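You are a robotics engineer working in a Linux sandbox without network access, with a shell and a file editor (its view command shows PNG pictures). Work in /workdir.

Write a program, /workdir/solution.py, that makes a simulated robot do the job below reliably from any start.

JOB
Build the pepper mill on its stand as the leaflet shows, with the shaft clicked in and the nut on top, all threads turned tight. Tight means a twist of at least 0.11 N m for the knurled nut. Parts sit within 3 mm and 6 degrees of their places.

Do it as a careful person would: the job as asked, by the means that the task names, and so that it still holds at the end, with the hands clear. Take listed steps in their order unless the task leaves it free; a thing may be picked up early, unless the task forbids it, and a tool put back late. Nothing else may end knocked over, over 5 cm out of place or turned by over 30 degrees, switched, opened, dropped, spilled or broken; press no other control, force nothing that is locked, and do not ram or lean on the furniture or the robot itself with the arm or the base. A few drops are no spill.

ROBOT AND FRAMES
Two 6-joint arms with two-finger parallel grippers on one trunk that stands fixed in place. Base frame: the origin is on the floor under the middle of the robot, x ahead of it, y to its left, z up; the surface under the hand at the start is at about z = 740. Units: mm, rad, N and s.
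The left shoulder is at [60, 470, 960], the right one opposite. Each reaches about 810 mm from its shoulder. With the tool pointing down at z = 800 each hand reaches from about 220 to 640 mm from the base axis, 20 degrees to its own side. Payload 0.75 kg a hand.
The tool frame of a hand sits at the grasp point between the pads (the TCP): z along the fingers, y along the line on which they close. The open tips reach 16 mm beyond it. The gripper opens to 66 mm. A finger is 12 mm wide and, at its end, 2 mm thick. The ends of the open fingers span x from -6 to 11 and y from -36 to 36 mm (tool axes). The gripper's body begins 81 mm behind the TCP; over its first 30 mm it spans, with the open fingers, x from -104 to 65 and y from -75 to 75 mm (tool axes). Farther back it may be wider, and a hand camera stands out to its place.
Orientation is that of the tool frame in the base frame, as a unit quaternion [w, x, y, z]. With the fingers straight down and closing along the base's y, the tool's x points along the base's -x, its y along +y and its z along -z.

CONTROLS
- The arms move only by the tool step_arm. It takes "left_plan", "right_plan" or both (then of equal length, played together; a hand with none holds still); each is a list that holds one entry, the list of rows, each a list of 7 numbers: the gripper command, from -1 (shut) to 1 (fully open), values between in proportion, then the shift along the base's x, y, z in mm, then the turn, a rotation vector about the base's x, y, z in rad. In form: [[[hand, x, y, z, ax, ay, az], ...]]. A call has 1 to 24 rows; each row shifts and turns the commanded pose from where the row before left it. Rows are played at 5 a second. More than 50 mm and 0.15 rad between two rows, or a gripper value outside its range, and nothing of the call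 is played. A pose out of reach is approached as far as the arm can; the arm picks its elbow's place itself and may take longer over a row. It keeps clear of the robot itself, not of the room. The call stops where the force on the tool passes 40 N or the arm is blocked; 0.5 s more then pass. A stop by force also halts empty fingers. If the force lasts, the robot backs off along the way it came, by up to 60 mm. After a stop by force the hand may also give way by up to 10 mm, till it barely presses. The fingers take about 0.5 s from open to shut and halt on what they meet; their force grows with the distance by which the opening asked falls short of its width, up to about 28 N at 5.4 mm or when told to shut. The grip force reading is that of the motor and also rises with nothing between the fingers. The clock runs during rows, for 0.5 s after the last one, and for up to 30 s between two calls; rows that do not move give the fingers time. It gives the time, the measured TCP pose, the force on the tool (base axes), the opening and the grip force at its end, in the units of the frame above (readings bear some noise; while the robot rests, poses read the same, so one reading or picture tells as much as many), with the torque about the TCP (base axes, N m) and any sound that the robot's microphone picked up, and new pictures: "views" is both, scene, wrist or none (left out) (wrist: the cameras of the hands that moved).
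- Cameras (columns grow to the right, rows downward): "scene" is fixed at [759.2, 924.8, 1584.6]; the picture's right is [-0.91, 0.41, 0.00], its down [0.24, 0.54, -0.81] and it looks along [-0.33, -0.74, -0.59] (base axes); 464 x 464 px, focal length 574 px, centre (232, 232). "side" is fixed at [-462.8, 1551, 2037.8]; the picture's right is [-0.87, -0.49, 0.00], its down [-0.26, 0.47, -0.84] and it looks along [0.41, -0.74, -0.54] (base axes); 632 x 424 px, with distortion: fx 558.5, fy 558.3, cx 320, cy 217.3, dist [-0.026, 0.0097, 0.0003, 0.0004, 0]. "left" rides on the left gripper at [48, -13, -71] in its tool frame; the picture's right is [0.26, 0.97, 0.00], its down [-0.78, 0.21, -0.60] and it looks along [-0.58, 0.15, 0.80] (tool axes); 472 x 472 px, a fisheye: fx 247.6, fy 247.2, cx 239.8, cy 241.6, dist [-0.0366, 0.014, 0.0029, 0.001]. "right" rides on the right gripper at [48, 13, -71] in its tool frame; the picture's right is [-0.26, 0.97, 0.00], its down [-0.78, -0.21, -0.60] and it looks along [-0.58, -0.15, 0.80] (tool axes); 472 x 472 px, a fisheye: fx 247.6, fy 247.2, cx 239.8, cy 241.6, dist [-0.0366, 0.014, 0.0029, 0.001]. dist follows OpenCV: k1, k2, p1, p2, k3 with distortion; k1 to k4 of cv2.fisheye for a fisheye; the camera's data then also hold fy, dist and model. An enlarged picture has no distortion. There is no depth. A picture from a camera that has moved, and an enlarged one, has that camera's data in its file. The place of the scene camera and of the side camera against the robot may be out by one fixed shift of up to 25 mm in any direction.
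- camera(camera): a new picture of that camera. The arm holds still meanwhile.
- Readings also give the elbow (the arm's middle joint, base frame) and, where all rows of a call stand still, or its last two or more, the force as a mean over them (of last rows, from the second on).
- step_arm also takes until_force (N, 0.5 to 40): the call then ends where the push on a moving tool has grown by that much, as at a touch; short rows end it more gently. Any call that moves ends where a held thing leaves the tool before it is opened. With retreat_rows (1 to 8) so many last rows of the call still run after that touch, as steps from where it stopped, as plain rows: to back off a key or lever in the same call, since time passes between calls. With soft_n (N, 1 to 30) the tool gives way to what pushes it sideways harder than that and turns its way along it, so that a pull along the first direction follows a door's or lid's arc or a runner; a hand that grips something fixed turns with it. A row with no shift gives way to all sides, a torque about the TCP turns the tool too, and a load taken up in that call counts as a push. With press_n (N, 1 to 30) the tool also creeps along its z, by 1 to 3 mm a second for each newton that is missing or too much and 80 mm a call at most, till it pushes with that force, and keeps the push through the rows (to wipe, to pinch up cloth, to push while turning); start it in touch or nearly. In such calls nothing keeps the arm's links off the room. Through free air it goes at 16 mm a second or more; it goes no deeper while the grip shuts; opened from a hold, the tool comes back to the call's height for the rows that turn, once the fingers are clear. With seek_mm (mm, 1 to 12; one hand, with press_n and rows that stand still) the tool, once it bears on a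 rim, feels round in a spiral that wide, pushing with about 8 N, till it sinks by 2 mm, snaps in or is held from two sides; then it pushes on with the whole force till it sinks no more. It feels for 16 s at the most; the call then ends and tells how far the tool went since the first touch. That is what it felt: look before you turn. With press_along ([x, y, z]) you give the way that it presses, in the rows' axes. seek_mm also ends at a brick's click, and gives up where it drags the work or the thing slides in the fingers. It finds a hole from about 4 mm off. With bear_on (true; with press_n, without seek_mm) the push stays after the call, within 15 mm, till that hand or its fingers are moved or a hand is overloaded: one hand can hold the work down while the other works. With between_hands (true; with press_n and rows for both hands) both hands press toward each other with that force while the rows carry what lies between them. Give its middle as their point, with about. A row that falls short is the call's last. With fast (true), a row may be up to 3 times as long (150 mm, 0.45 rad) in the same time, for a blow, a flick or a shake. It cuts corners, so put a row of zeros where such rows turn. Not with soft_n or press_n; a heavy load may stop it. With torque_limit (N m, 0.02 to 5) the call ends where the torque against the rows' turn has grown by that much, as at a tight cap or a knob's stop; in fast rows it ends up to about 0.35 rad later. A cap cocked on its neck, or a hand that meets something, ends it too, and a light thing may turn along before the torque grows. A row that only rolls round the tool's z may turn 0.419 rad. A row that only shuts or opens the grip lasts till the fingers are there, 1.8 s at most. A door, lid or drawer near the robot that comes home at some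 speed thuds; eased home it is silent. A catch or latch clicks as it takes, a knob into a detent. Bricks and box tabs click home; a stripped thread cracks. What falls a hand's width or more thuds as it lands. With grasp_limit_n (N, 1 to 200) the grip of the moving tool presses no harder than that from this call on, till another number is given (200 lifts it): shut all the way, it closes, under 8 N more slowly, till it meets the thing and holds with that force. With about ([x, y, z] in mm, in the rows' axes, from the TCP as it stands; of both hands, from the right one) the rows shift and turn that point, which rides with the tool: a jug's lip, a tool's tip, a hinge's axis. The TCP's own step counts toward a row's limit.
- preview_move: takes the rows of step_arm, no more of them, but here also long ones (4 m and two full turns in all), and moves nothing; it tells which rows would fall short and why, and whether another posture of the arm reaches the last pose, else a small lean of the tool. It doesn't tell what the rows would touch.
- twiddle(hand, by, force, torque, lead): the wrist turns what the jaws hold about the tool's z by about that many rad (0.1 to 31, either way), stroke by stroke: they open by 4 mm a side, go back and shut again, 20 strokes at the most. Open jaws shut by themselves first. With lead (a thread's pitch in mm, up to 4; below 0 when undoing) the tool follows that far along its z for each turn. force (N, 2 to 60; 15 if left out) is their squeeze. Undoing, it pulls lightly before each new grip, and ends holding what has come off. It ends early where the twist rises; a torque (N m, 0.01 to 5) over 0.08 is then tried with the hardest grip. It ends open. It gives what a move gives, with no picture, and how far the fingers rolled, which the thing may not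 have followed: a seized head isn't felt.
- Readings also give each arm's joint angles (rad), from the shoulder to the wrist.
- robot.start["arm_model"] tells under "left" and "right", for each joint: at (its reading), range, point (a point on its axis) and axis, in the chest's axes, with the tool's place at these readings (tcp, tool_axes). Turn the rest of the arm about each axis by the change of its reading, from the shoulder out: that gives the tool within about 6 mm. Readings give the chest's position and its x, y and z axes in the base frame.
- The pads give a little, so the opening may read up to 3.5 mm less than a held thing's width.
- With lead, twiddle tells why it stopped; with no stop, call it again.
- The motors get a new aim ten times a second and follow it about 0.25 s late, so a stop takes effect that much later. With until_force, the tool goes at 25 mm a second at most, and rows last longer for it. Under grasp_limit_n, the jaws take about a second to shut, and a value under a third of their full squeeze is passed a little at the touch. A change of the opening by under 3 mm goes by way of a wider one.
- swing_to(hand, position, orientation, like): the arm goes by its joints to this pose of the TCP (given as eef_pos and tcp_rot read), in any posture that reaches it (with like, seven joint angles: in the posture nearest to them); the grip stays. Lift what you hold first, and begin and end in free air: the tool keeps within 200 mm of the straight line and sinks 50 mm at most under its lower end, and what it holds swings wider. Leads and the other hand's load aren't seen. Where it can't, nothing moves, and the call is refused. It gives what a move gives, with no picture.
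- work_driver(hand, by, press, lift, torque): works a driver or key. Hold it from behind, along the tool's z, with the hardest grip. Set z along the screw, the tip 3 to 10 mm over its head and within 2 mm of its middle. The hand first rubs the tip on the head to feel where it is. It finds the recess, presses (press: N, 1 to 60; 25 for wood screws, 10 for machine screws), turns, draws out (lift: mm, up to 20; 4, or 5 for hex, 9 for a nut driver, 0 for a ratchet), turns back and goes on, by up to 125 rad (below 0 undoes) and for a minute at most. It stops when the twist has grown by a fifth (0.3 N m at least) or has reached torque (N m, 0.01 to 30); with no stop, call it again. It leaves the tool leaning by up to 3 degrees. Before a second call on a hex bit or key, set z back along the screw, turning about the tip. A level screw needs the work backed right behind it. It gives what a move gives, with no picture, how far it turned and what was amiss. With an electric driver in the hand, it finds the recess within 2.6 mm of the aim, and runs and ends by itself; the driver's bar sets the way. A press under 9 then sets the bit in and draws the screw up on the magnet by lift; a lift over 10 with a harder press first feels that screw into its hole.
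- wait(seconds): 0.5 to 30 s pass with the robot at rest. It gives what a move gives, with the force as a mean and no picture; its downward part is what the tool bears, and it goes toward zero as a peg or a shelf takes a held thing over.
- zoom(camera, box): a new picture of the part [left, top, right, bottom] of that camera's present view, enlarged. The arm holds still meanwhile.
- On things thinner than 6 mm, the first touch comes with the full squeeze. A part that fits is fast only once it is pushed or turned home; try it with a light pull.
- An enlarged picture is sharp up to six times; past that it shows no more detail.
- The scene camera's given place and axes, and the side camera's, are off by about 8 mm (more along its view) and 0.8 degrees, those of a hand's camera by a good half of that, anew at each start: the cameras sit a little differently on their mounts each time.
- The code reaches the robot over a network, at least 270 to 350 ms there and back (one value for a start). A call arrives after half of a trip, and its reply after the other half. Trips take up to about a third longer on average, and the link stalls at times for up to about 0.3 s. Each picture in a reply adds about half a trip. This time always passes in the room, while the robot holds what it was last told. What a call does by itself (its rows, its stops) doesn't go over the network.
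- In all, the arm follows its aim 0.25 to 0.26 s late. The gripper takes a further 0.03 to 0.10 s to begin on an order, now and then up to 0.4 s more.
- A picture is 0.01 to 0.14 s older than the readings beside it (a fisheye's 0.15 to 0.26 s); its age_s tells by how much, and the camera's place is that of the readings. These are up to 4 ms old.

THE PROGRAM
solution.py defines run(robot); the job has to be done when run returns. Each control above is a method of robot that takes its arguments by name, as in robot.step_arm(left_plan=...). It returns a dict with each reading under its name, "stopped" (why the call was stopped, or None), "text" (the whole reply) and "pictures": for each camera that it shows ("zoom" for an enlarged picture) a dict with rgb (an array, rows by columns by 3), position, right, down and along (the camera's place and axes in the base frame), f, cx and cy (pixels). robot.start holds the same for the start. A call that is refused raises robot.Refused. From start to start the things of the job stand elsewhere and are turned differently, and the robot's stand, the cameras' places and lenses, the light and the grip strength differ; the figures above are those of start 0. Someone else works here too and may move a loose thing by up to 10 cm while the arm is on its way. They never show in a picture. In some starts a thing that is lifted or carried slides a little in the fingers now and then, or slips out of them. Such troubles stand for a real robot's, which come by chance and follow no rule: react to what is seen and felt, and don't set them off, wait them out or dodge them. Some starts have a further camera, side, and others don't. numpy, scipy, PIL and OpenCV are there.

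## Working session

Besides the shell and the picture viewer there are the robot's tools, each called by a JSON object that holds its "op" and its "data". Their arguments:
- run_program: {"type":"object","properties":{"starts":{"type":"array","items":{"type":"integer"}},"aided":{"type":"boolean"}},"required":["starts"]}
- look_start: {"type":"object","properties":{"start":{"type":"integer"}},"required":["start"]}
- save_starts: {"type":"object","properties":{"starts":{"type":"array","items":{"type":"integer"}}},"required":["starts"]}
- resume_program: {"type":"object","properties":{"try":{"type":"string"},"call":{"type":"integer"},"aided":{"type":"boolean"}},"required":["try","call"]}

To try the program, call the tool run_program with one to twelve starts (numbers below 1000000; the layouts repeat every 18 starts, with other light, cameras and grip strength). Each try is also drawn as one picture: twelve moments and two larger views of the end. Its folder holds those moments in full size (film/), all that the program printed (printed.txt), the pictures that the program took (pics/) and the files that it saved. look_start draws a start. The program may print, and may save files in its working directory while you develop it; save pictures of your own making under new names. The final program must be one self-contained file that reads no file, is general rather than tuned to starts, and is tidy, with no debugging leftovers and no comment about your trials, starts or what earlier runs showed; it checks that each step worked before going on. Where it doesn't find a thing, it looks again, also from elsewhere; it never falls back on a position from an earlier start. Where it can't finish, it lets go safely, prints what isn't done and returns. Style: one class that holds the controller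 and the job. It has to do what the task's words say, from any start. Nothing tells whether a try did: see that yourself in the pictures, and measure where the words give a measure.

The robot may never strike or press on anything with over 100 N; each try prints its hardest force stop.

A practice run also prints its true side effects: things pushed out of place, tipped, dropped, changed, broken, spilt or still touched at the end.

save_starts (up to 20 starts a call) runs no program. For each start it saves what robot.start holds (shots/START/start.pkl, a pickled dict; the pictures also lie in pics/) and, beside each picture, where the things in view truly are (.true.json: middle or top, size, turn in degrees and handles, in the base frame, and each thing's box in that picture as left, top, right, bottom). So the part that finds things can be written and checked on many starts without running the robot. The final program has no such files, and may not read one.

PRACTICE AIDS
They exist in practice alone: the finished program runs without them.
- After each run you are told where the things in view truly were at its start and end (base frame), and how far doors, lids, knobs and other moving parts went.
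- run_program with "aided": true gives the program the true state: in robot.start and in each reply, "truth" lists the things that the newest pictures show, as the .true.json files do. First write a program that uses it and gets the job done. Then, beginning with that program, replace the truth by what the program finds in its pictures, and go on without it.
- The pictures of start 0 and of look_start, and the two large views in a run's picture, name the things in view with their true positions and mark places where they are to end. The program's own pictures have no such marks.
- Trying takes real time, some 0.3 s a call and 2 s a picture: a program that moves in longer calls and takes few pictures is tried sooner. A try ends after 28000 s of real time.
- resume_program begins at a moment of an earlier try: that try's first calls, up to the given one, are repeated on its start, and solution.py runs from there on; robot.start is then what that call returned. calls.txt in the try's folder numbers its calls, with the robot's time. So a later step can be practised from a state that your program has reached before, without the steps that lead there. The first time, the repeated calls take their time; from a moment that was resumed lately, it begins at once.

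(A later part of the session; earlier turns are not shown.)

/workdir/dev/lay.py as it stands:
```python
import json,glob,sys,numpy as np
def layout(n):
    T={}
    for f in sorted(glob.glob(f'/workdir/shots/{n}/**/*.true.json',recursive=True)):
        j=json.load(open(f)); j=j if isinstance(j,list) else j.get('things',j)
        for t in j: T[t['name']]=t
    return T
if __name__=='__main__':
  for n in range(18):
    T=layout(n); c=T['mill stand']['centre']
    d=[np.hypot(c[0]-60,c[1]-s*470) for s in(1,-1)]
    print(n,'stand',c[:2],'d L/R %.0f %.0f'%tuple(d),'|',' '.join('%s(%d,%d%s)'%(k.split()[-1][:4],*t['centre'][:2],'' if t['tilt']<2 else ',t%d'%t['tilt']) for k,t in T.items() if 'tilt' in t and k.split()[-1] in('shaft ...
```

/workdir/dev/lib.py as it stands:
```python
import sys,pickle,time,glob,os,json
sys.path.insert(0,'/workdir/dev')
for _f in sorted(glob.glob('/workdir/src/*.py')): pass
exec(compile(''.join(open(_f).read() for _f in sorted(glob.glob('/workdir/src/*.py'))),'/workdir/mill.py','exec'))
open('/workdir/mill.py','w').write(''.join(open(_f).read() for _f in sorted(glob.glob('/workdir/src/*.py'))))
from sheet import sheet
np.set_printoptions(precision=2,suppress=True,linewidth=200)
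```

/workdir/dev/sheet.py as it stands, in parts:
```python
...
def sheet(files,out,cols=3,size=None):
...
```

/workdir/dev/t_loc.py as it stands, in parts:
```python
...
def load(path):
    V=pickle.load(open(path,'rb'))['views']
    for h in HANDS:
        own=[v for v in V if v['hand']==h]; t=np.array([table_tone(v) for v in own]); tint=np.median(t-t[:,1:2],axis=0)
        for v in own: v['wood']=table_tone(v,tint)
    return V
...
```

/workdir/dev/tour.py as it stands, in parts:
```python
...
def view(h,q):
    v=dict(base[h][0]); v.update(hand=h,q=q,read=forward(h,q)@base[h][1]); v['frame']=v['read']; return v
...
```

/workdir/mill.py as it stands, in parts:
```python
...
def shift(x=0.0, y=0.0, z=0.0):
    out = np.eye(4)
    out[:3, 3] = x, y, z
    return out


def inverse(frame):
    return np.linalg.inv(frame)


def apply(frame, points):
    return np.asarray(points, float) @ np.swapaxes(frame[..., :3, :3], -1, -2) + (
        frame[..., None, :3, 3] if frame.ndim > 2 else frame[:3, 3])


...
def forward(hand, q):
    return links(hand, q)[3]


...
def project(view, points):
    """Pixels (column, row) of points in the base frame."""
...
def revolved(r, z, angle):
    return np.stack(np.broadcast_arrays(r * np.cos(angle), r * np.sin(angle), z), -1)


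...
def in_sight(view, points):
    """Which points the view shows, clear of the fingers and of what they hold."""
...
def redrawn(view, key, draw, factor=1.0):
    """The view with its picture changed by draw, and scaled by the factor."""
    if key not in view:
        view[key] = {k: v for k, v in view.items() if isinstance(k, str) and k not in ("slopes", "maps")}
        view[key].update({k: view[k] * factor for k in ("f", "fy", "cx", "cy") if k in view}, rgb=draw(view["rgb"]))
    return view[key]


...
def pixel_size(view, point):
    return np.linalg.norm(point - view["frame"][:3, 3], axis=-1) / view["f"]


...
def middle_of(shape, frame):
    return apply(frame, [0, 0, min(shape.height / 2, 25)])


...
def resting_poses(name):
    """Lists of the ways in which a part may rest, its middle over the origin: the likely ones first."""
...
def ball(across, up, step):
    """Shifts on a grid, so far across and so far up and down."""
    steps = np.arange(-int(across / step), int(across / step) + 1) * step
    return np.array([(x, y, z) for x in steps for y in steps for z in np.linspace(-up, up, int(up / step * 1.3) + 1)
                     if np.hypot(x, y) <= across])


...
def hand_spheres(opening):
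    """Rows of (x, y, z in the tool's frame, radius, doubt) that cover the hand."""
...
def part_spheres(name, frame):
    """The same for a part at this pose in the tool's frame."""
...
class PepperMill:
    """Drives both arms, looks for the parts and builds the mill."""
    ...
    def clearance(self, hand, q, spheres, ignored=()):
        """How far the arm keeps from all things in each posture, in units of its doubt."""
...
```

```bash
cd /workdir; W=250 dev/lg 027_start16 | grep -v CHECKPOINT | sed -E 's/\.0\b//g; s/ st 3 tool//' | cut -c1-160
```

```text
[741 1325s] plan left -42 30 [5.2 3.5 3.1 2.9 2.9 2.8 2.8 2.8 2.8 2.8 2.9 2.9 3. 3.1 3.2 3.2 3.2 3. 2.9 2.9 2.8 2.8 2.8 2.8 2.8 2.9 2.9 3. 3.3 4.4]
[744 1329s] === start clicked False [368, 15, 969] 0 -96 sh [[368, 15, 862], 0, 89] [365.8 13.7 982.] 175.7 F [2.2, -8, 3.5] M [0.19, 0.09, 0.25] 32.5 0
[746 1332s] step_arm ['heard: snap']
[746 1332s] A 2 True [368, 15, 969] 0 -96 sh [[368, 15, 862], 0, 89] [365.9 13.4 981.7] 175.6 F [-0.7, -1.7, 7] M [0.3, 0.14, 0.26] 20.6 33.2
[747 1334s] step_arm ['heard: pop']
[748 1335s] A end False [368, 15, 969] 0 -96 sh [[368, 15, 862], 0, 90] [365.9 13.8 982.5] 175.6 F [-2, 4.9, -2.6] M [-0.15, 0.04, -0.1] 31.8 0
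[751 1338s] === start clicked False [368, 15, 969] 0 -96 sh [[368, 15, 862], 0, 90] [366.1 13.9 981.1] 176.2 F [0.3, -2.3, 5] M [0.25, -0.03, 0.15] 31.8 0
[752 1340s] step_arm ['heard: snap']
[753 1342s] A 2 True [368, 15, 969] 0 -96 sh [[368, 15, 862], 0, 90] [366.2 13.6 980.9] 176 F [-0.7, 1, 6.2] M [0.17, 0.15, 0.19] 20.6 33.1
[755 1344s] A end True [368, 15, 969] 0 -96 sh [[368, 15, 862], 0, 90] [366.1 13.5 980.8] 176 F [1.8, -5.3, -0.2] M [0.13, -0.01, 0.07] 31.8 0.1
[759 1350s] step_arm ['heard: pop']
[762 1354s] step_arm ['heard: snap']
[763 1355s] === start clicked True [368, 15, 969] 0 -96 sh [[368, 15, 862], 0, 90] [365. 14.1 980.8] 175.9 F [1, -4.8, 4.1] M [0.21, 0.02, 0.17] 31.8 0.1
[764 1357s] step_arm ['heard: pop']
[765 1358s] step_arm ['heard: snap']
[765 1358s] A 2 True [368, 15, 969] 0 -96 sh [[368, 15, 862], 0, 90] [365.2 13.5 980.7] 175.8 F [-3.7, 5.9, 5.4] M [0.2, 0.17, 0.24] 20.6 32.9
[766 1359s] step_arm ['heard: pop']
[767 1361s] A end False [368, 15, 969] 0 -96 sh [[368, 15, 862], 0, 90] [365.7 13.5 981.2] 175.7 F [-0.4, 0, -1.3] M [-0.01, 0.08, -0.02] 31.8 0.1
[771 1366s] === start clicked False [368, 15, 969] 0 -96 sh [[368, 15, 862], 0, 90] [365.6 13.8 980.8] 176 F [-5.2, 12.9, -2.4] M [-0.2, 0.02, -0.19] 31.8 0.1
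[775 1372s] B 0 False [369, 15, 969] 0 -96 sh [[369, 15, 862], 0, 90] [367.3 14. 996.1] 176.4 F [2, -7.1, 5.3] M [0.2, 0.13, 0.19] 0 26
[776 1373s] B 3 False [369, 15, 969] 0 -96 sh [[368, 15, 862], 0, 90] [367.8 14. 995.8] 176.5 F [5.3, -13.8, 2.2] M [0.19, 0.14, 0.21] 0 25.8
[777 1375s] step_arm ['heard: snap']
[777 1375s] B 6 True [369, 15, 969] 0 -96 sh [[368, 15, 862], 0, 90] [368.2 13.7 995.7] 176.2 F [0.5, -3.2, 8.9] M [0.14, -0.01, 0.12] 0 26.1
[778 1377s] B end True [368, 15, 969] 0 -96 sh [[368, 15, 862], 0, 90] [366.5 13.5 1005.5] 176.1 F [-0.5, 0.6, -6.2] M [-0.19, -0.12, -0.19] 0 25.7
[783 1384s] step_arm ['heard: pop']
[787 1389s] === start clicked False [368, 15, 970] 0 -96 sh [[368, 15, 863], 0, 90] [364.9 13.6 982.8] 176 F [-2.7, 10, -1.4] M [-0.19, 0.08, -0.15] 31.8 0.1
[791 1395s] B 0 False [369, 15, 970] 0 -96 sh [[369, 15, 863], 0, 90] [368. 14.2 997.2] 176.5 F [-0.5, -2.1, 4.8] M [0.26, 0.15, 0.22] 0 26.2
[792 1396s] B 3 False [368, 15, 970] 0 -96 sh [[368, 15, 863], 0, 90] [367.6 14. 997.1] 176.4 F [3.2, -10.8, 0.9] M [0.24, 0.02, 0.16] 0 25.9
[793 1398s] step_arm ['heard: snap']
[793 1398s] B 6 True [369, 15, 969] 0 -96 sh [[368, 15, 862], 0, 90] [368.5 12.8 995.8] 176.3 F [0.8, -6.2, 10.9] M [0.25, 0.16, 0.25] 0 26.2
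[794 1400s] B end True [368, 15, 969] 0 -96 sh [[368, 15, 862], 0, 90] [367.1 12.8 1005.8] 176.1 F [-0.5, 2.3, -6.9] M [-0.21, -0.13, -0.19] 0 25.5
[800 1409s] step_arm ['heard: pop']
[801 1410s] step_arm ['heard: snap']
[802 1411s] === start clicked True [368, 15, 969] 0 -96 sh [[368, 15, 862], 0, 90] [365.7 13.7 981.9] 176 F [3.8, -10.3, -0.8] M [0.07, 0.1, 0.11] 31.8 0
[807 1418s] B 0 True [368, 15, 969] 0 -96 sh [[368, 15, 862], 0, 90] [367. 13.7 998.6] 176.1 F [1.5, -4.4, 3.5] M [0.22, 0.15, 0.21] 0 25.9
[808 1420s] B end True [368, 15, 969] 0 -96 sh [[368, 15, 862], 0, 90] [367.1 13.5 1004.5] 176.3 F [-0.1, 1.9, -6.7] M [-0.25, -0.04, -0.18] 0 25.7
[808 1420s] real 292 cpu 1 mem 111
```

```bash
cd /workdir; W=330 dev/lg 021_start9 | grep -B7 -m2 REFUSED | cut -c1-330; W=330 dev/lg 021_start9 'REFUSED|TROUBLE|CHECKPOINT put' | cut -c1-260 | head -30
```

```text
[348 530s] inspect window e[3.4 -2.8 0.9] lean 0.4/0 score 1.02 0.31 left v [95, 96]
[348 530s] plan window 7.662968191802238 left [-5.76 1.15 20.92] lean 42 True
[354 541s] grasp window e[3.2 -3. 1.4] lean 0.5/0 score 0.32 [-0.2 -0.2 0.6 0. -0.1 0.] left v [97]
[360 550s] at grip left [671.4 156.7 760.6] [-1. -1.1 -1.2 -0.1 0.4 -0.3] F [3.1, -3.4, -5.8] M [-0.03, 0.02, -0.02] o 65.8 0.1
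[361 551s] shut left [672.4 157.4 762.2] [0. -0.4 0.3 0.1 0. -0.3] F [10.4, -7.4, -0.8] M [0.13, 0.17, 0.16] o 51.6 28.9
[363 552s] in hand window e[2.9 -2.1 1.2] lean 1.2/1 score 0.29 [0.7 0.6 -0.8 -0.4 0.4 -0.4] left v [98]
[363 552s] CHECKPOINT held_window real 1067 cpu 88
[364 552s] REFUSED swing_to swing_to was refused: it found no way there; nothing moved [546. 50. 930.] [0.71 0.71 0. 1.03 -0.01 0.84 -0.04] [0.56 1.03 0.96 -0.59 0.55 -2.25] [-0.04 -0.4 1.82 -0. 1.7 -0.04]
--
[474 730s] inspect shoulder e[4.4 -1.4 1.5] lean 0.1/0 score 0.89 0.34 left v [126, 127]
[474 730s] plan shoulder 4.064188081098802 left [2.25 5.43 18.92] lean 42 True
[478 736s] grasp shoulder e[3.3 -2.4 0.8] lean 0.2/0 score 0.35 [-1.1 -1. -0.7 0.1 0.2 -0.] left v [128]
[480 740s] at grip left [587.6 293.3 760.5] [0.3 -0.2 0.8 0.2 0.2 0.] F [-9.1, 5.0, 4.8] M [0.19, 0.07, 0.22] o 66.0 0.1
[481 742s] shut left [588.3 292.2 760.8] [1. -1.2 1. -0.2 -0. -0.3] F [-4.7, 2.3, 3.6] M [0.19, 0.05, 0.12] o 53.1 27.9
[483 743s] in hand shoulder e[2.9 -1.8 0.8] lean 0.3/1 score 0.37 [0.1 0.5 -0.5 -0.2 0.5 -0.1] left v [129]
[483 743s] CHECKPOINT held_shoulder real 1465 cpu 114
[485 748s] REFUSED swing_to swing_to was refused: it found no way there; nothing moved [378. -95. 1044.] [0.91 0.85 0. 0.43 0.5 1.36 2.38] [0.73 0.87 0.95 -0.25 1.09 0.54] [-0.04 -0.4 1.82 -0. 1.7 -0.04]
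[125 204s] CHECKPOINT put_shaft real 382 cpu 64
[163 259s] CHECKPOINT put_ring real 497 cpu 67
[206 321s] CHECKPOINT put_spring real 616 cpu 70
[244 378s] CHECKPOINT put_foot real 713 cpu 73
[286 438s] CHECKPOINT put_band real 834 cpu 77
[324 495s] CHECKPOINT put_waist real 958 cpu 80
[333 508s] TROUBLE the window is no longer there
[364 552s] REFUSED swing_to swing_to was refused: it found no way there; nothing moved [546. 50. 930.] [0.71 0.71 0. 1.03 -0.01 0.84 -0.04] [0.56 1.03 0.96 -0.59 0.55 -2.25] [-0.04 -0.4 1.82 -0. 1.7 -0.04]
[364 552s] TROUBLE swing_to was refused: it found no way there; nothing moved
[420 642s] TROUBLE the window is no longer there
[468 721s] CHECKPOINT put_window real 1431 cpu 112
[485 748s] REFUSED swing_to swing_to was refused: it found no way there; nothing moved [378. -95. 1044.] [0.91 0.85 0. 0.43 0.5 1.36 2.38] [0.73 0.87 0.95 -0.25 1.09 0.54] [-0.04 -0.4 1.82 -0. 1.7 -0.04]
[485 748s] TROUBLE swing_to was refused: it found no way there; nothing moved
[486 748s] REFUSED swing_to swing_to was refused: it found no way there; nothing moved [482. 42. 813.] [0.61 0.82 0. 1.32 0.9 0.76 1.61] [0.73 0.87 0.95 -0.25 1.09 0.54] [-0.04 -0.4 1.82 -0. 1.7 -0.04]
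[486 748s] TROUBLE swing_to was refused: it found no way there; nothing moved
[487 748s] REFUSED swing_to swing_to was refused: it found no way there; nothing moved [482. 42. 813.] [0.61 0.82 0. 1.32 0.9 0.76 1.61] [0.73 0.87 0.95 -0.25 1.09 0.54] [-0.04 -0.4 1.82 -0. 1.7 -0.04]
[487 748s] TROUBLE swing_to was refused: it found no way there; nothing moved
[488 748s] REFUSED swing_to swing_to was refused: it found no way there; nothing moved [482. 42. 813.] [0.61 0.82 0. 1.32 0.9 0.76 1.61] [0.73 0.87 0.95 -0.25 1.09 0.54] [-0.04 -0.4 1.82 -0. 1.7 -0.04]
[488 748s] TROUBLE swing_to was refused: it found no way there; nothing moved
[489 748s] REFUSED swing_to swing_to was refused: it found no way there; nothing moved [482. 42. 813.] [0.61 0.82 0. 1.32 0.9 0.76 1.61] [0.73 0.87 0.95 -0.25 1.09 0.54] [-0.04 -0.4 1.82 -0. 1.7 -0.04]
[489 748s] TROUBLE swing_to was refused: it found no way there; nothing moved
[490 748s] REFUSED swing_to swing_to was refused: it found no way there; nothing moved [482. 42. 813.] [0.61 0.82 0. 1.32 0.9 0.76 1.61] [0.73 0.87 0.95 -0.25 1.09 0.54] [-0.04 -0.4 1.82 -0. 1.7 -0.04]
[490 748s] TROUBLE swing_to was refused: it found no way there; nothing moved
[491 748s] REFUSED swing_to swing_to was refused: it found no way there; nothing moved [482. 42. 813.] [0.61 0.82 0. 1.32 0.9 0.76 1.61] [0.73 0.87 0.95 -0.25 1.09 0.54] [-0.04 -0.4 1.82 -0. 1.7 -0.04]
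[491 748s] TROUBLE swing_to was refused: it found no way there; nothing moved
[492 748s] REFUSED swing_to swing_to was refused: it found no way there; nothing moved [482. 42. 813.] [0.61 0.82 0. 1.32 0.9 0.76 1.61] [0.73 0.87 0.95 -0.25 1.09 0.54] [-0.04 -0.4 1.82 -0. 1.7 -0.04]
[492 748s] TROUBLE swing_to was refused: it found no way there; nothing moved
```

```bash
cd /workdir; cat > /tmp/a.py <<'E'
import sys; sys.path.insert(0,'/workdir/dev')
from devrun import *
for a,b,ck in (([0.56,1.03,0.96,-0.59,0.55,-2.25],[0.71,0.71,1.03,-0.01,0.84,-0.04],'held_window'),([0.73,0.87,0.95,-0.25,1.09,0.54],[0.91,0.85,0.43,0.5,1.36,2.38],'held_shoulder'),([0.73,0.87,0.95,-0.25,1.09,0.54],[0.61,0.82,1.32,0.9,0.76,1.61],'held_shoulder')):
    d=PepperMill.__new__(PepperMill); d.__dict__.update(pickle.load(open(f'runs/021_start9/{ck}.ck','rb')))
    Q=np.linspace(a,b,11); P=forward('left',Q)[:,:3,3]; print(P.round()[::2].tolist())
    sp=np.vstack([hand_spheres(54),part_spheres(d.held.name,d.held.frame)])
    print(d.clearance('left',Q,sp,[d.held.name]).round(1))
    print({n:f[:3,3].round().tolist() for n,f in d.places.items() if n not in d.built})
E
python3 /tmp/a.py; python3 - <<'E'
import sys; sys.path.insert(0,'/workdir/dev')
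from lay import layout
for k,t in layout(9).items(): print(k,t.get('centre'),t.get('size'),t.get('yaw'))
E
```

```text
[[669.0, 157.0, 793.0], [651.0, 137.0, 820.0], [630.0, 116.0, 846.0], [606.0, 95.0, 873.0], [579.0, 73.0, 901.0], [548.0, 52.0, 929.0]]
[ 9.5 12.5 12.5 12.5 12.5 12.5 12.5 12.5 12.5 12.5 12.5]
{'plate': [469.0, -204.0, 745.0], 'bush': [568.0, -153.0, 745.0], 'nut': [395.0, 24.0, 745.0], 'stand': [359.0, -68.0, 743.0], 'shoulder': [595.0, 296.0, 745.0], 'head': [598.0, 55.0, 745.0]}
[[541.0, 99.0, 845.0], [520.0, 53.0, 876.0], [493.0, 9.0, 912.0], [461.0, -32.0, 953.0], [423.0, -67.0, 998.0], [380.0, -94.0, 1047.0]]
[12.5 12.5 12.5 12.5 12.5 12.5 12.5 12.5 12.5 12.5 12.5]
{'plate': [469.0, -204.0, 745.0], 'bush': [568.0, -153.0, 745.0], 'nut': [395.0, 24.0, 745.0], 'stand': [359.0, -68.0, 743.0], 'head': [598.0, 55.0, 745.0]}
[[541.0, 99.0, 845.0], [517.0, 85.0, 824.0], [498.0, 71.0, 812.0], [485.0, 58.0, 807.0], [479.0, 49.0, 807.0], [481.0, 45.0, 809.0]]
[12.5 12.5 12.5 12.5 12.5 12.5 12.5 12.5 12.5 12.5 12.5]
{'plate': [469.0, -204.0, 745.0], 'bush': [568.0, -153.0, 745.0], 'nut': [395.0, 24.0, 745.0], 'stand': [359.0, -68.0, 743.0], 'head': [598.0, 55.0, 745.0]}
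mill stand [356.0, -65.0, 751.0] [140.0, 110.0, 22.0] -178.0
grinding ring [317.0, -310.0, 747.0] [32.0, 32.0, 14.0] 126.0
mill spring [427.0, -538.0, 751.0] [12.0, 12.0, 22.0] 179.0
mill foot [501.0, 439.0, 760.0] [56.0, 56.0, 41.0] -165.0
mill band [306.0, 141.0, 749.0] [55.0, 55.0, 19.0] 5.0
mill waist [389.0, 98.0, 772.0] [53.0, 53.0, 50.0] 144.0
mill window [594.0, 165.0, 754.0] [54.0, 54.0, 29.0] 160.0
mill shoulder [589.0, 299.0, 755.0] [56.0, 56.0, 30.0] 78.0
guide bush [563.0, -151.0, 748.0] [39.0, 39.0, 16.0] -64.0
drive plate [465.0, -201.0, 756.0] [26.0, 26.0, 12.0] 174.0
mill head [593.0, 56.0, 763.0] [56.0, 56.0, 46.0] -134.0
mill shaft [587.0, -365.0, 850.0] [52.0, 52.0, 220.0] -128.0
knurled nut [392.0, 30.0, 749.0] [22.0, 22.0, 18.0] -152.0
mill body board [455.0, 260.0, 745.0] [300.0, 180.0, 10.0] -90.0
mill works board [430.0, -347.0, 751.0] [300.0, 180.0, 22.0] -92.0
```

View /workdir/runs/021_start9/film.png

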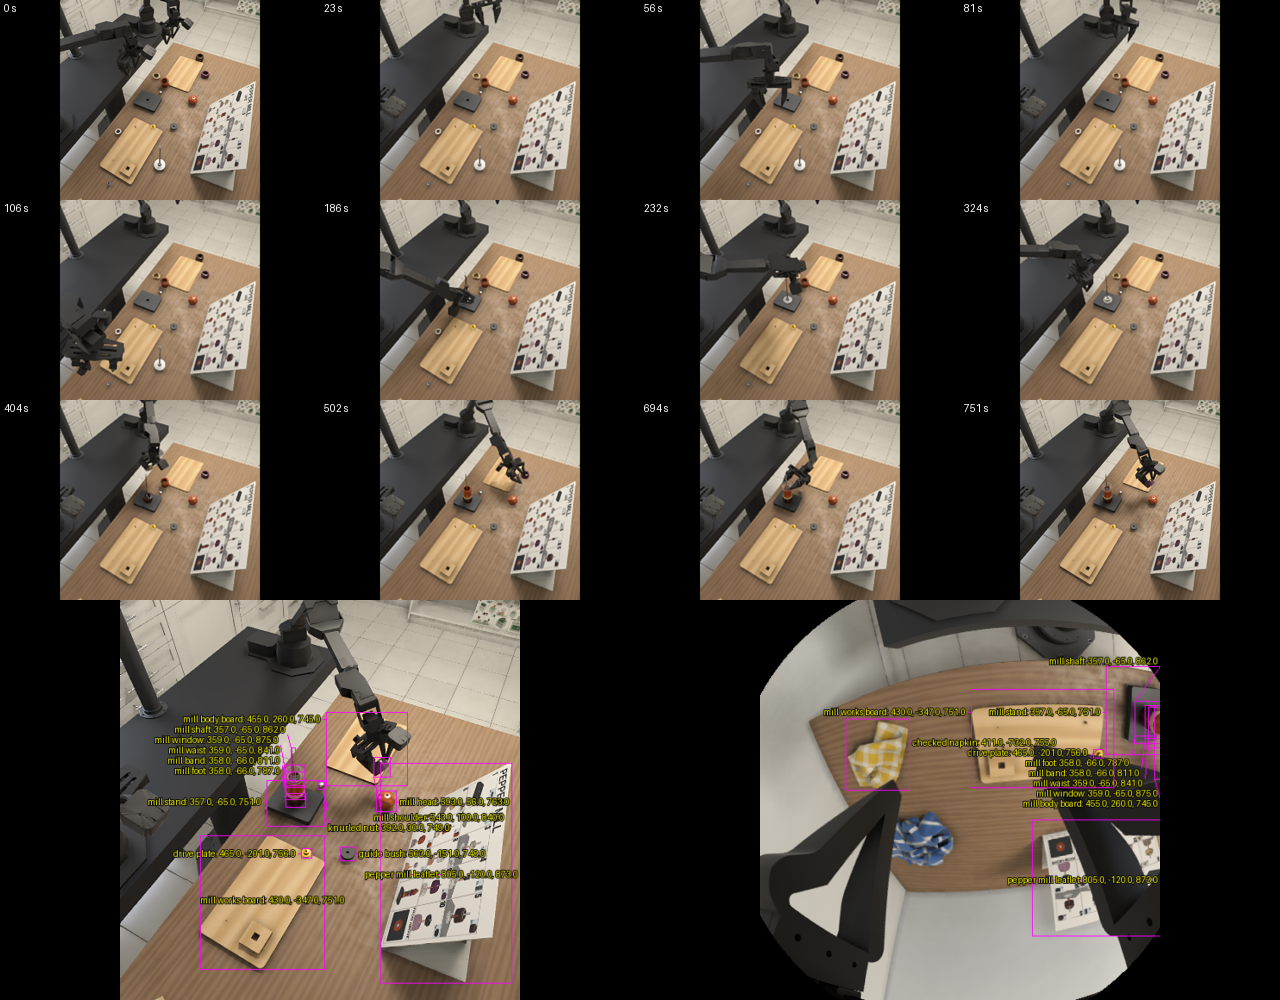

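```bash
cd /workdir; cat dev/fits.py; python3 dev/fits.py 021_start8 4 400 104 105 107 108 97 98 103 100
```

```text
from prof import *
# fits.py run cols size idx... : views with their fitted shapes
from devrun import loadviews
V=loadviews(sys.argv[1])
cols=int(sys.argv[2]); size=int(sys.argv[3]); idx=[]
for a in sys.argv[4:]: idx+=list(range(len(V)))[slice(*[int(x) if x else None for x in a.split(':')])] if ':' in a else [int(a)]
ims=[]
for i in idx:
    v=V[i]; im=np.ascontiguousarray((255*(v['rgb']/255.)**.8).astype(np.uint8))
    fits=v.get('fit',[]); fits=[fits] if isinstance(fits,tuple) else fits
    for n,F in fits: draw(v,SHAPES[n] if isinstance(n,str) else n,F,im=im)
    cv2.putText(im,'%d %s'%(i,v.get('tag','')),(4,18),0,.6,(255,255,0),1); ims.append(im)
sheet(ims,'v/a.png',cols,size)
```

View /workdir/v/a.png

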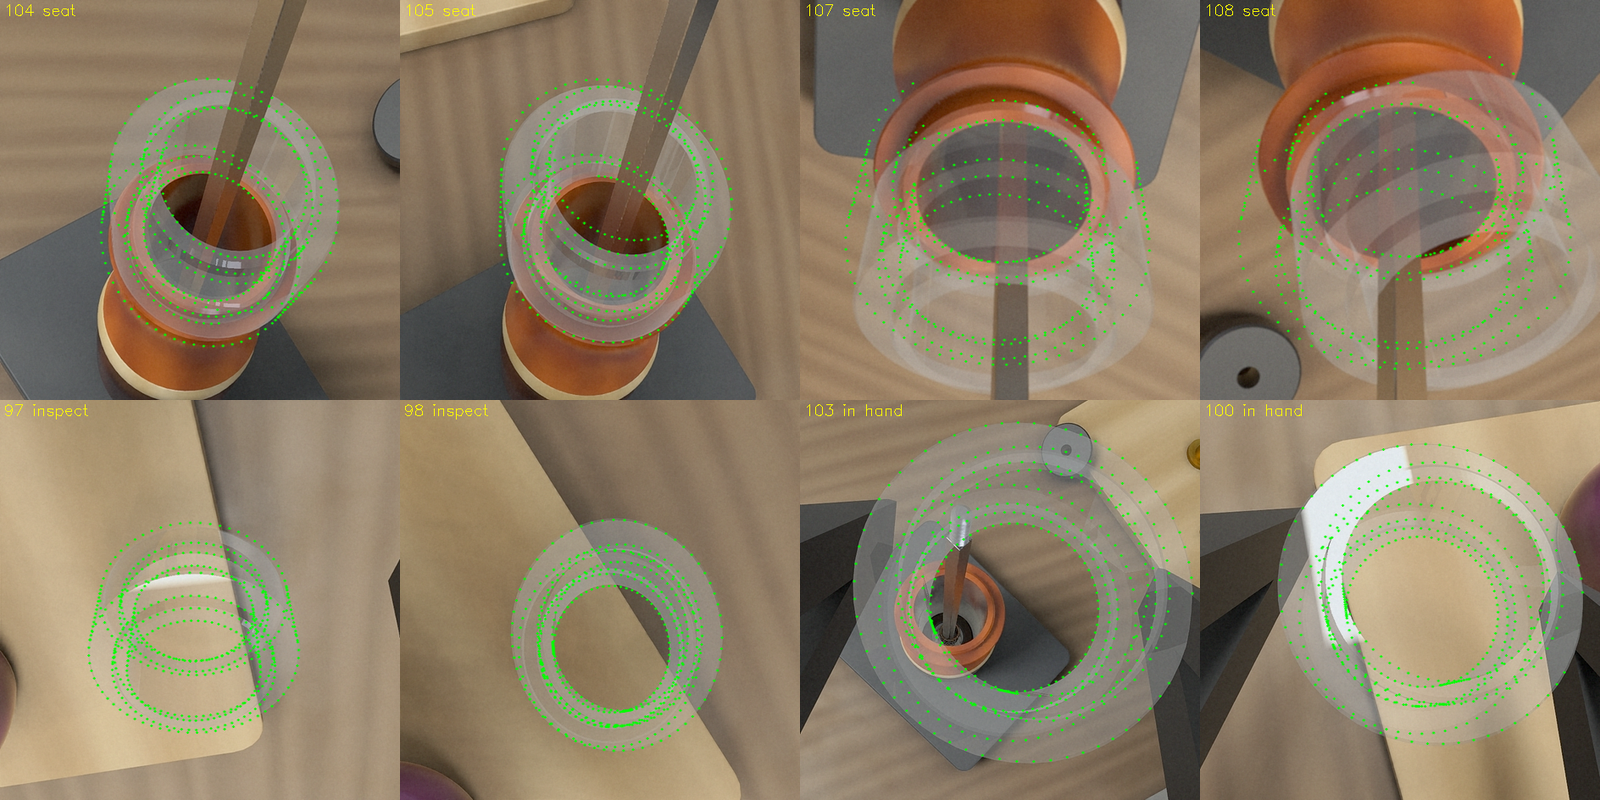

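```bash
cd /workdir; W=200 dev/lg 021_start0 | awk '/put_ring/{f=1} f' | sed -E 's/\.0\b//g' | head -60 | cut -c1-170; dev/lg 021_start0 'TROUBLE|CHECKPOINT put|relay' | cut -c1-150
```

```text
[177 277s] CHECKPOINT put_ring real 525 cpu 63
[181 283s] inspect spring e[10.3 6.4 -10.9] lean 90.2/0 score 0.63 0.19 right v [52, 53]
[181 283s] plan spring inf left [3.5 -0. 7.86] lean 170 False
[181 283s] TROUBLE no grip on the spring is within reach
[185 308s] inspect spring e[10.1 5.4 -8.7] lean 90.1/0 score 0.64 0.16 right v [54, 55]
[185 308s] plan spring 18.81469533592766 right [-8.99 -8.99 20.29] lean 70 False
[189 315s] grasp spring e[6.6 5.3 -8.6] lean 89.8/0 score 0.14 [-3.5 -0.1 0.1 -0. 0. -0.] right v [56]
[191 318s] at grip right [386.1 -17.7 756.3] [-0.3 0.1 1.1 -0.1 -0.1 0.2] F [-0.1, 0.4, 3.8] M [-0.25, 0.06, -0.04] o 22.5 0.1
[192 320s] shut right [385.9 -17. 756.] [-0.5 0.8 0.8 -0. -0. 0.7] F [-1.6, -2.5, 4.4] M [0.02, -0.09, 0.02] o 11 27.9
[194 321s] in hand spring e[7.6 3.4 -8.7] lean 88.9/0 score 0.08 [0.6 0.4 0.2 -0. -0. 0.] right v [57]
[194 321s] in hand spring e[1.2 -1.2 -4.6] lean 88.4/0 score 0.11 [-5.5 0.8 -6.2 -0. -0.6 0.] right v [58]
[194 321s] CHECKPOINT held_spring real 602 cpu 86
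[194 321s] TROUBLE the spring cannot be set down in this grip
[227 367s] everywhere spring [(array([394., -251.]), np.float64(0.58)), (array([330., -231.]), np.float64(0.75)), (array([364., 274.]), np.float64(0.56)), (array([632., -
[230 382s] step_arm ['heard: thud']
[235 390s] inspect spring e[73.2 63.5 5.1] lean 29.6/90 score -0.20 0.03 right v [71, 72]
[244 404s] inspect spring e[-24.4 80.4 8.3] lean 90.1/90 score 0.31 0.11 right v [73, 74]
[276 447s] again spring [(array([395., -246.]), np.float64(0.64)), (array([364., 274.]), np.float64(0.42)), (array([365., 274.]), np.float64(0.38)), (array([662., -192.])
[283 464s] inspect spring e[42. -130.4 2.4] lean 89.9/90 score 0.35 0.12 right v [87, 88]
[290 475s] inspect spring e[-98.5 120.5 13.] lean 90/90 score 0.43 0.14 right v [89, 90]
[290 475s] TROUBLE the spring is nowhere to be found
[297 486s] inspect spring e[-175.3 117.5 5.] lean 0/90 score -0.34 0.01 right v [91, 92]
[301 491s] nearby spring [(array([633., -112.]), np.float64(0.39)), (array([554., -69.]), np.float64(0.36)), (array([624., -187.]), np.float64(0.5)), (array([400., -247.]
[308 506s] inspect spring e[-42.8 17.7 2.9] lean 0/90 score -0.28 0.04 right v [95, 96]
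[315 516s] inspect spring e[-99.2 120.1 15.2] lean 90/90 score 0.26 0.11 right v [97, 98]
[348 561s] everywhere spring [(array([394., -247.]), np.float64(0.64)), (array([365., 274.]), np.float64(0.64)), (array([365., 275.]), np.float64(0.53)), (array([639., -1
[354 576s] inspect spring e[42.1 -130.7 1.6] lean 90/90 score 0.38 0.13 right v [111, 112]
[358 581s] inspect spring e[6.7 5. -5.9] lean 89.6/90 score 0.43 0.12 right v [113, 114]
[390 625s] again spring [(array([395., -248.]), np.float64(0.61)), (array([332., -231.]), np.float64(0.61)), (array([365., -753.]), np.float64(0.26)), (array([364., 274.]
[396 640s] inspect spring e[46.6 -137.1 3.6] lean 116.6/90 score 0.26 0.09 right v [127, 128]
[400 647s] inspect spring e[-87. -34.5 5.9] lean 0.2/90 score 0.35 0.14 right v [129, 130]
[400 647s] TROUBLE the spring is nowhere to be found
[407 658s] inspect spring e[-23.9 78.3 10.8] lean 89.9/90 score 0.40 0.14 right v [131, 132]
[417 675s] inspect spring e[60.8 268.3 -0.9] lean 90.1/90 score 0.31 0.15 left v [133, 134]
[425 687s] nearby spring [(array([660., -195.]), np.float64(0.31)), (array([642., -115.]), np.float64(0.39)), (array([555., -65.]), np.float64(0.33)), (array([741., -124.
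[433 703s] inspect spring e[-25.1 77.9 12.6] lean 89.8/90 score 0.39 0.13 right v [137, 138]
[437 708s] inspect spring e[5.3 5.5 -2.8] lean 89.6/90 score 0.39 0.04 right v [139, 140]
[469 751s] everywhere spring [(array([399., -251.]), np.float64(0.47)), (array([332., -231.]), np.float64(0.66)), (array([350., 308.]), np.float64(0.28)), (array([363., 3
[477 771s] inspect spring e[48.2 3.7 3.6] lean 89.9/90 score 0.19 0.13 right v [153, 154]
[483 781s] inspect spring e[-85.5 -34.5 5.4] lean 0.1/90 score 0.29 0.11 right v [155, 156]
[515 824s] again spring [(array([392., -251.]), np.float64(0.59)), (array([363., -747.]), np.float64(0.48)), (array([352., 308.]), np.float64(0.26)), (array([364., 274.])
[521 840s] inspect spring e[46.8 -137. 2.5] lean 116.3/90 score 0.57 0.16 right v [169, 170]
[521 840s] plan spring inf left [3.5 -0. 7.86] lean 170 False
[521 840s] TROUBLE no grip on the spring is within reach
[525 859s] inspect spring e[48.5 -136.1 -0.4] lean 122.4/90 score 0.62 0.18 right v [171, 172]
[525 859s] plan spring inf left [3.5 -0. 7.86] lean 170 False
[525 859s] TROUBLE no grip on the spring is within reach
[529 881s] inspect spring e[42. -129.5 0.4] lean 90/90 score 0.38 0.13 right v [173, 174]
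[534 888s] nearby spring [(array([660., -197.]), np.float64(0.69)), (array([706., -317.]), np.float64(0.5)), (array([767., -131.]), np.float64(0.56)), (array([653., -205.
[538 895s] inspect spring e[6.5 5.2 -5.7] lean 89.6/90 score 0.03 0.16 right v [177, 178]
[545 907s] inspect spring e[92.2 57.4 1.7] lean 0.1/90 score -0.12 0.04 right v [179, 180]
[577 950s] everywhere spring [(array([395., -246.]), np.float64(0.68)), (array([330., -227.]), np.float64(0.91)), (array([358., -748.]), np.float64(0.38)), (array([364., 
[582 963s] inspect spring e[-88.2 -34.4 6.5] lean 0.3/90 score 0.27 0.11 right v [193, 194]
[587 969s] inspect spring e[-300.6 -555.7 -10.2] lean 0.8/90 score 0.33 0.13 right v [195, 196]
[619 1012s] again spring [(array([396., -246.]), np.float64(0.66)), (array([332., -231.]), np.float64(0.72)), (array([363., -752.]), np.float64(0.37)), (array([364., 273.
[624 1026s] inspect spring e[-86.7 -34.6 6.] lean 0/90 score 0.25 0.11 right v [209, 210]
[631 1037s] inspect spring e[-24.4 79.4 9.9] lean 90.2/90 score 0.30 0.10 right v [211, 212]
[631 1037s] TROUBLE the spring is nowhere to be found
[638 1048s] inspect spring e[6. 6.2 -3.9] lean 89.4/90 score 0.31 0.05 right v [213, 214]
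[646 1060s] inspect spring e[-99.1 120.9 14.4] lean 90/90 score 0.40 0.13 right v [215, 216]
[129 207s] CHECKPOINT put_shaft real 383 cpu 60
[177 277s] CHECKPOINT put_ring real 525 cpu 63
[181 283s] TROUBLE no grip on the spring is within reach
[194 321s] TROUBLE the spring cannot be set down in this grip
[290 475s] TROUBLE the spring is nowhere to be found
[400 647s] TROUBLE the spring is nowhere to be found
[521 840s] TROUBLE no grip on the spring is within reach
[525 859s] TROUBLE no grip on the spring is within reach
[631 1037s] TROUBLE the spring is nowhere to be found
[745 1214s] TROUBLE no grip on the spring is within reach
```

```bash
cd /workdir; cat dev/t_spr4.py; python3 - <<'E'
import sys; sys.path.insert(0,'/workdir/dev')
from devrun import *
P=pickle.load(open('/tmp/spr.pkl','rb')); print(len(P),type(P[0]),[type(x) for x in P[0]])
E
```

```text
from devrun import *
from prof import draw
def springsets():
    S=[]
    V=loadviews('021_start0')
    for a in (52,54,113,139,177): S.append(V[a:a+2])
    for r in('021_start16','021_start9','021_start8'):
        V=[v for v in loadviews(r) if v.get('tag')=='inspect' and v['fit'][0][0]=='spring']; S.append(V[:2])
    for r in sorted(glob.glob('runs/014_*')):
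        V=[light(v) for v in pickle.load(open(r+'/log.pkl','rb'))['views'] if 'fit' in v and v['fit'][0]=='spring']
        for v in V: v['fit']=[v['fit']]
        if V: S.append(V[:2])
    return S
if __name__=='__main__':
    pickle.dump(springsets(),open('/tmp/spr.pkl','wb'))
    S=pickle.load(open('/tmp/spr.pkl','rb')); ims=[]
    def texture(view,point):
        size=pixel_size(view,point); tone=np.log(view['rgb'].astype(np.float32).mean(-1)+30)
        band=np.abs(cv2.GaussianBlur(tone,(0,0),0.15/size)-cv2.GaussianBlur(tone,(0,0),0.6/size))
        el=lambda mm:cv2.getStructuringElement(cv2.MORPH_ELLIPSE,(2*round(mm/size)+1,)*2)
        m=cv2.morphologyEx(cv2.morphologyEx(band,cv2.MORPH_CLOSE,el(1.3)),cv2.MORPH_OPEN,el(2.5))
        return np.clip((m-0.04)/0.08,0,1)
    for V in S[:1]+S[2:]:
        for v in V[:2]:
            p=v['fit'][0][1][:3,3]; m=np.clip((metal_in(v,p)['rgb'][...,0]-80.)/50,0,1); t=texture(v,p)
            im=v['rgb'].copy()
            for k,c in((m,(0,0,255)),(t,(0,255,0))): cv2.drawContours(im,cv2.findContours((k>.5).astype(np.uint8),cv2.RETR_LIST,cv2.CHAIN_APPROX_NONE)[0],-1,c,2)
            ims.append(im)
    print(len(ims),ims[0].shape); sheet(ims,'v/a.png',7,240)
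14 <class 'list'> [<class 'dict'>, <class 'dict'>]
```

```bash
cd /workdir; python3 - <<'E'
import sys; sys.path.insert(0,'/workdir/dev')
from devrun import *
S=pickle.load(open('/tmp/spr.pkl','rb')); ims=[]
for k,V in enumerate(S):
    for v in V[:2]:
        t=v['truth']['mill spring'] if 'truth' in v else None
        c=np.array(t['centre']) if t else middle_of(SHAPES['spring'],v['fit'][0][1])
        p=project(v,c); r=int(22/pixel_size(v,c)); im=cv2.getRectSubPix(v['rgb'],(2*r,2*r),tuple(p)); im=cv2.resize(im,(260,260),interpolation=cv2.INTER_CUBIC)
        cv2.putText(im,'%d t%s %.2f'%(k,t and t['tilt'],pixel_size(v,c)),(4,18),0,.6,(255,255,0),1); ims.append(im)
sheet(ims,'v/a.png',6,260)
E
```

```text
(no output)
```

View /workdir/v/a.png

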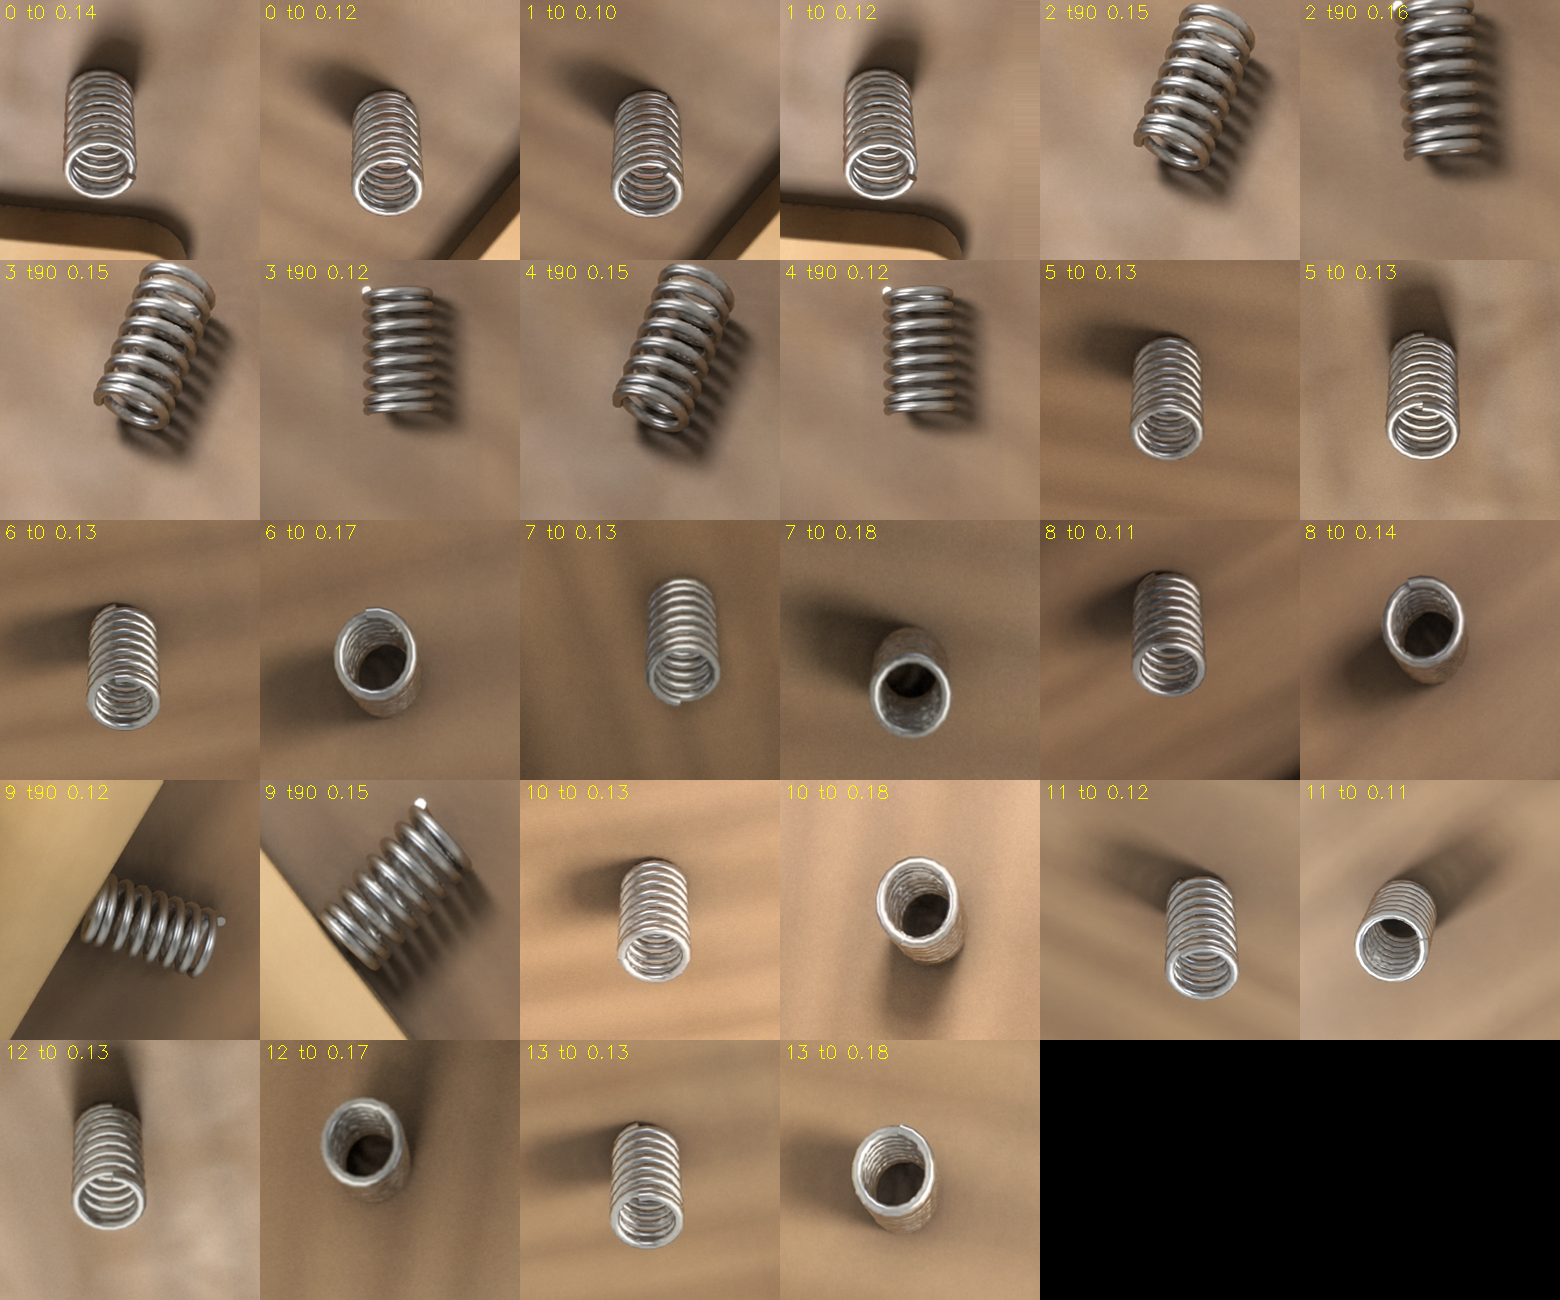

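```bash
cd /workdir; cat > dev/t_coil.py <<'E'
from devrun import *
from prof import draw
S=pickle.load(open('/tmp/spr.pkl','rb')); sh=SHAPES['spring']
def stripes(view,point):
    def draw(rgb):
        size=pixel_size(view,point); tone=np.log(rgb.mean(-1,dtype=np.float32)+30)
        band=cv2.GaussianBlur(tone,(0,0),0.25/size)-cv2.GaussianBlur(tone,(0,0),1.2/size)
        return band/np.sqrt(cv2.GaussianBlur(band*band,(0,0),0.8/size)+0.1**2)
    return redrawn(view,('stripes',),draw)['rgb']
def coils(frame,view,shifts,pitch,hand=1):
    eye=apply(inverse(frame),view['frame'][:3,3]); mid=middle_of(sh,frame)
    z,a=np.meshgrid(np.arange(1.2,21,0.7),np.arctan2(eye[1],eye[0])+np.linspace(-1.25,1.25,11))
    pts=apply(frame,revolved(5.2,z,a).reshape(-1,3)); wave=(np.exp(1j*(2*np.pi*z/pitch-hand*a))*np.cos(0.6*(a-a.mean()))).ravel().astype(np.complex64)
    keep=in_sight(view,pts); im=stripes(view,mid)
    px=np.rint(project(view,pts[keep])).astype(np.int32); mv=np.rint(project(view,mid+shifts)-project(view,mid)).astype(np.int32); W=im.shape[1]
    return np.abs(wave[keep]@im.take((px[:,1]*W+px[:,0])[:,None]+(mv[:,1]*W+mv[:,0]),mode='clip'))/np.abs(wave).sum()
if __name__=='__main__':
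  for k in (2,3,4,9):
    V=S[k]; spot=middle_of(sh,V[0]['fit'][0][1]); fr=[shift(*spot[:2])@f for f in resting_poses('spring')[1] if f[2,3]<TABLE+9][:16]; B=ball(10,4,1.0)
    for hand in (1,-1):
        o=[]
        for pitch in (2.5,2.6,2.7,2.8,2.9,3.0,3.1,3.2):
            o.append(max((np.sqrt(coils(f,V[0],B,pitch,hand)*coils(f,V[1],B,pitch,hand))).max() for f in fr))
        print(k,hand,np.round(o,2))
E
time python3 dev/t_coil.py
```

```text
2 1 [0.19 0.28 0.35 0.42 0.46 0.45 0.4  0.32]
2 -1 [0.16 0.24 0.3  0.35 0.37 0.37 0.35 0.3 ]
3 1 [0.15 0.22 0.31 0.43 0.49 0.47 0.41 0.32]
3 -1 [0.14 0.18 0.24 0.32 0.36 0.38 0.36 0.3 ]
4 1 [0.15 0.24 0.31 0.42 0.48 0.47 0.41 0.32]
4 -1 [0.14 0.2  0.26 0.32 0.36 0.38 0.35 0.3 ]
9 1 [0.14 0.16 0.2  0.3  0.36 0.4  0.4  0.35]
9 -1 [0.13 0.16 0.23 0.29 0.35 0.39 0.4  0.36]
real	0m9.349s
user	0m14.418s
sys	0m3.832s
```

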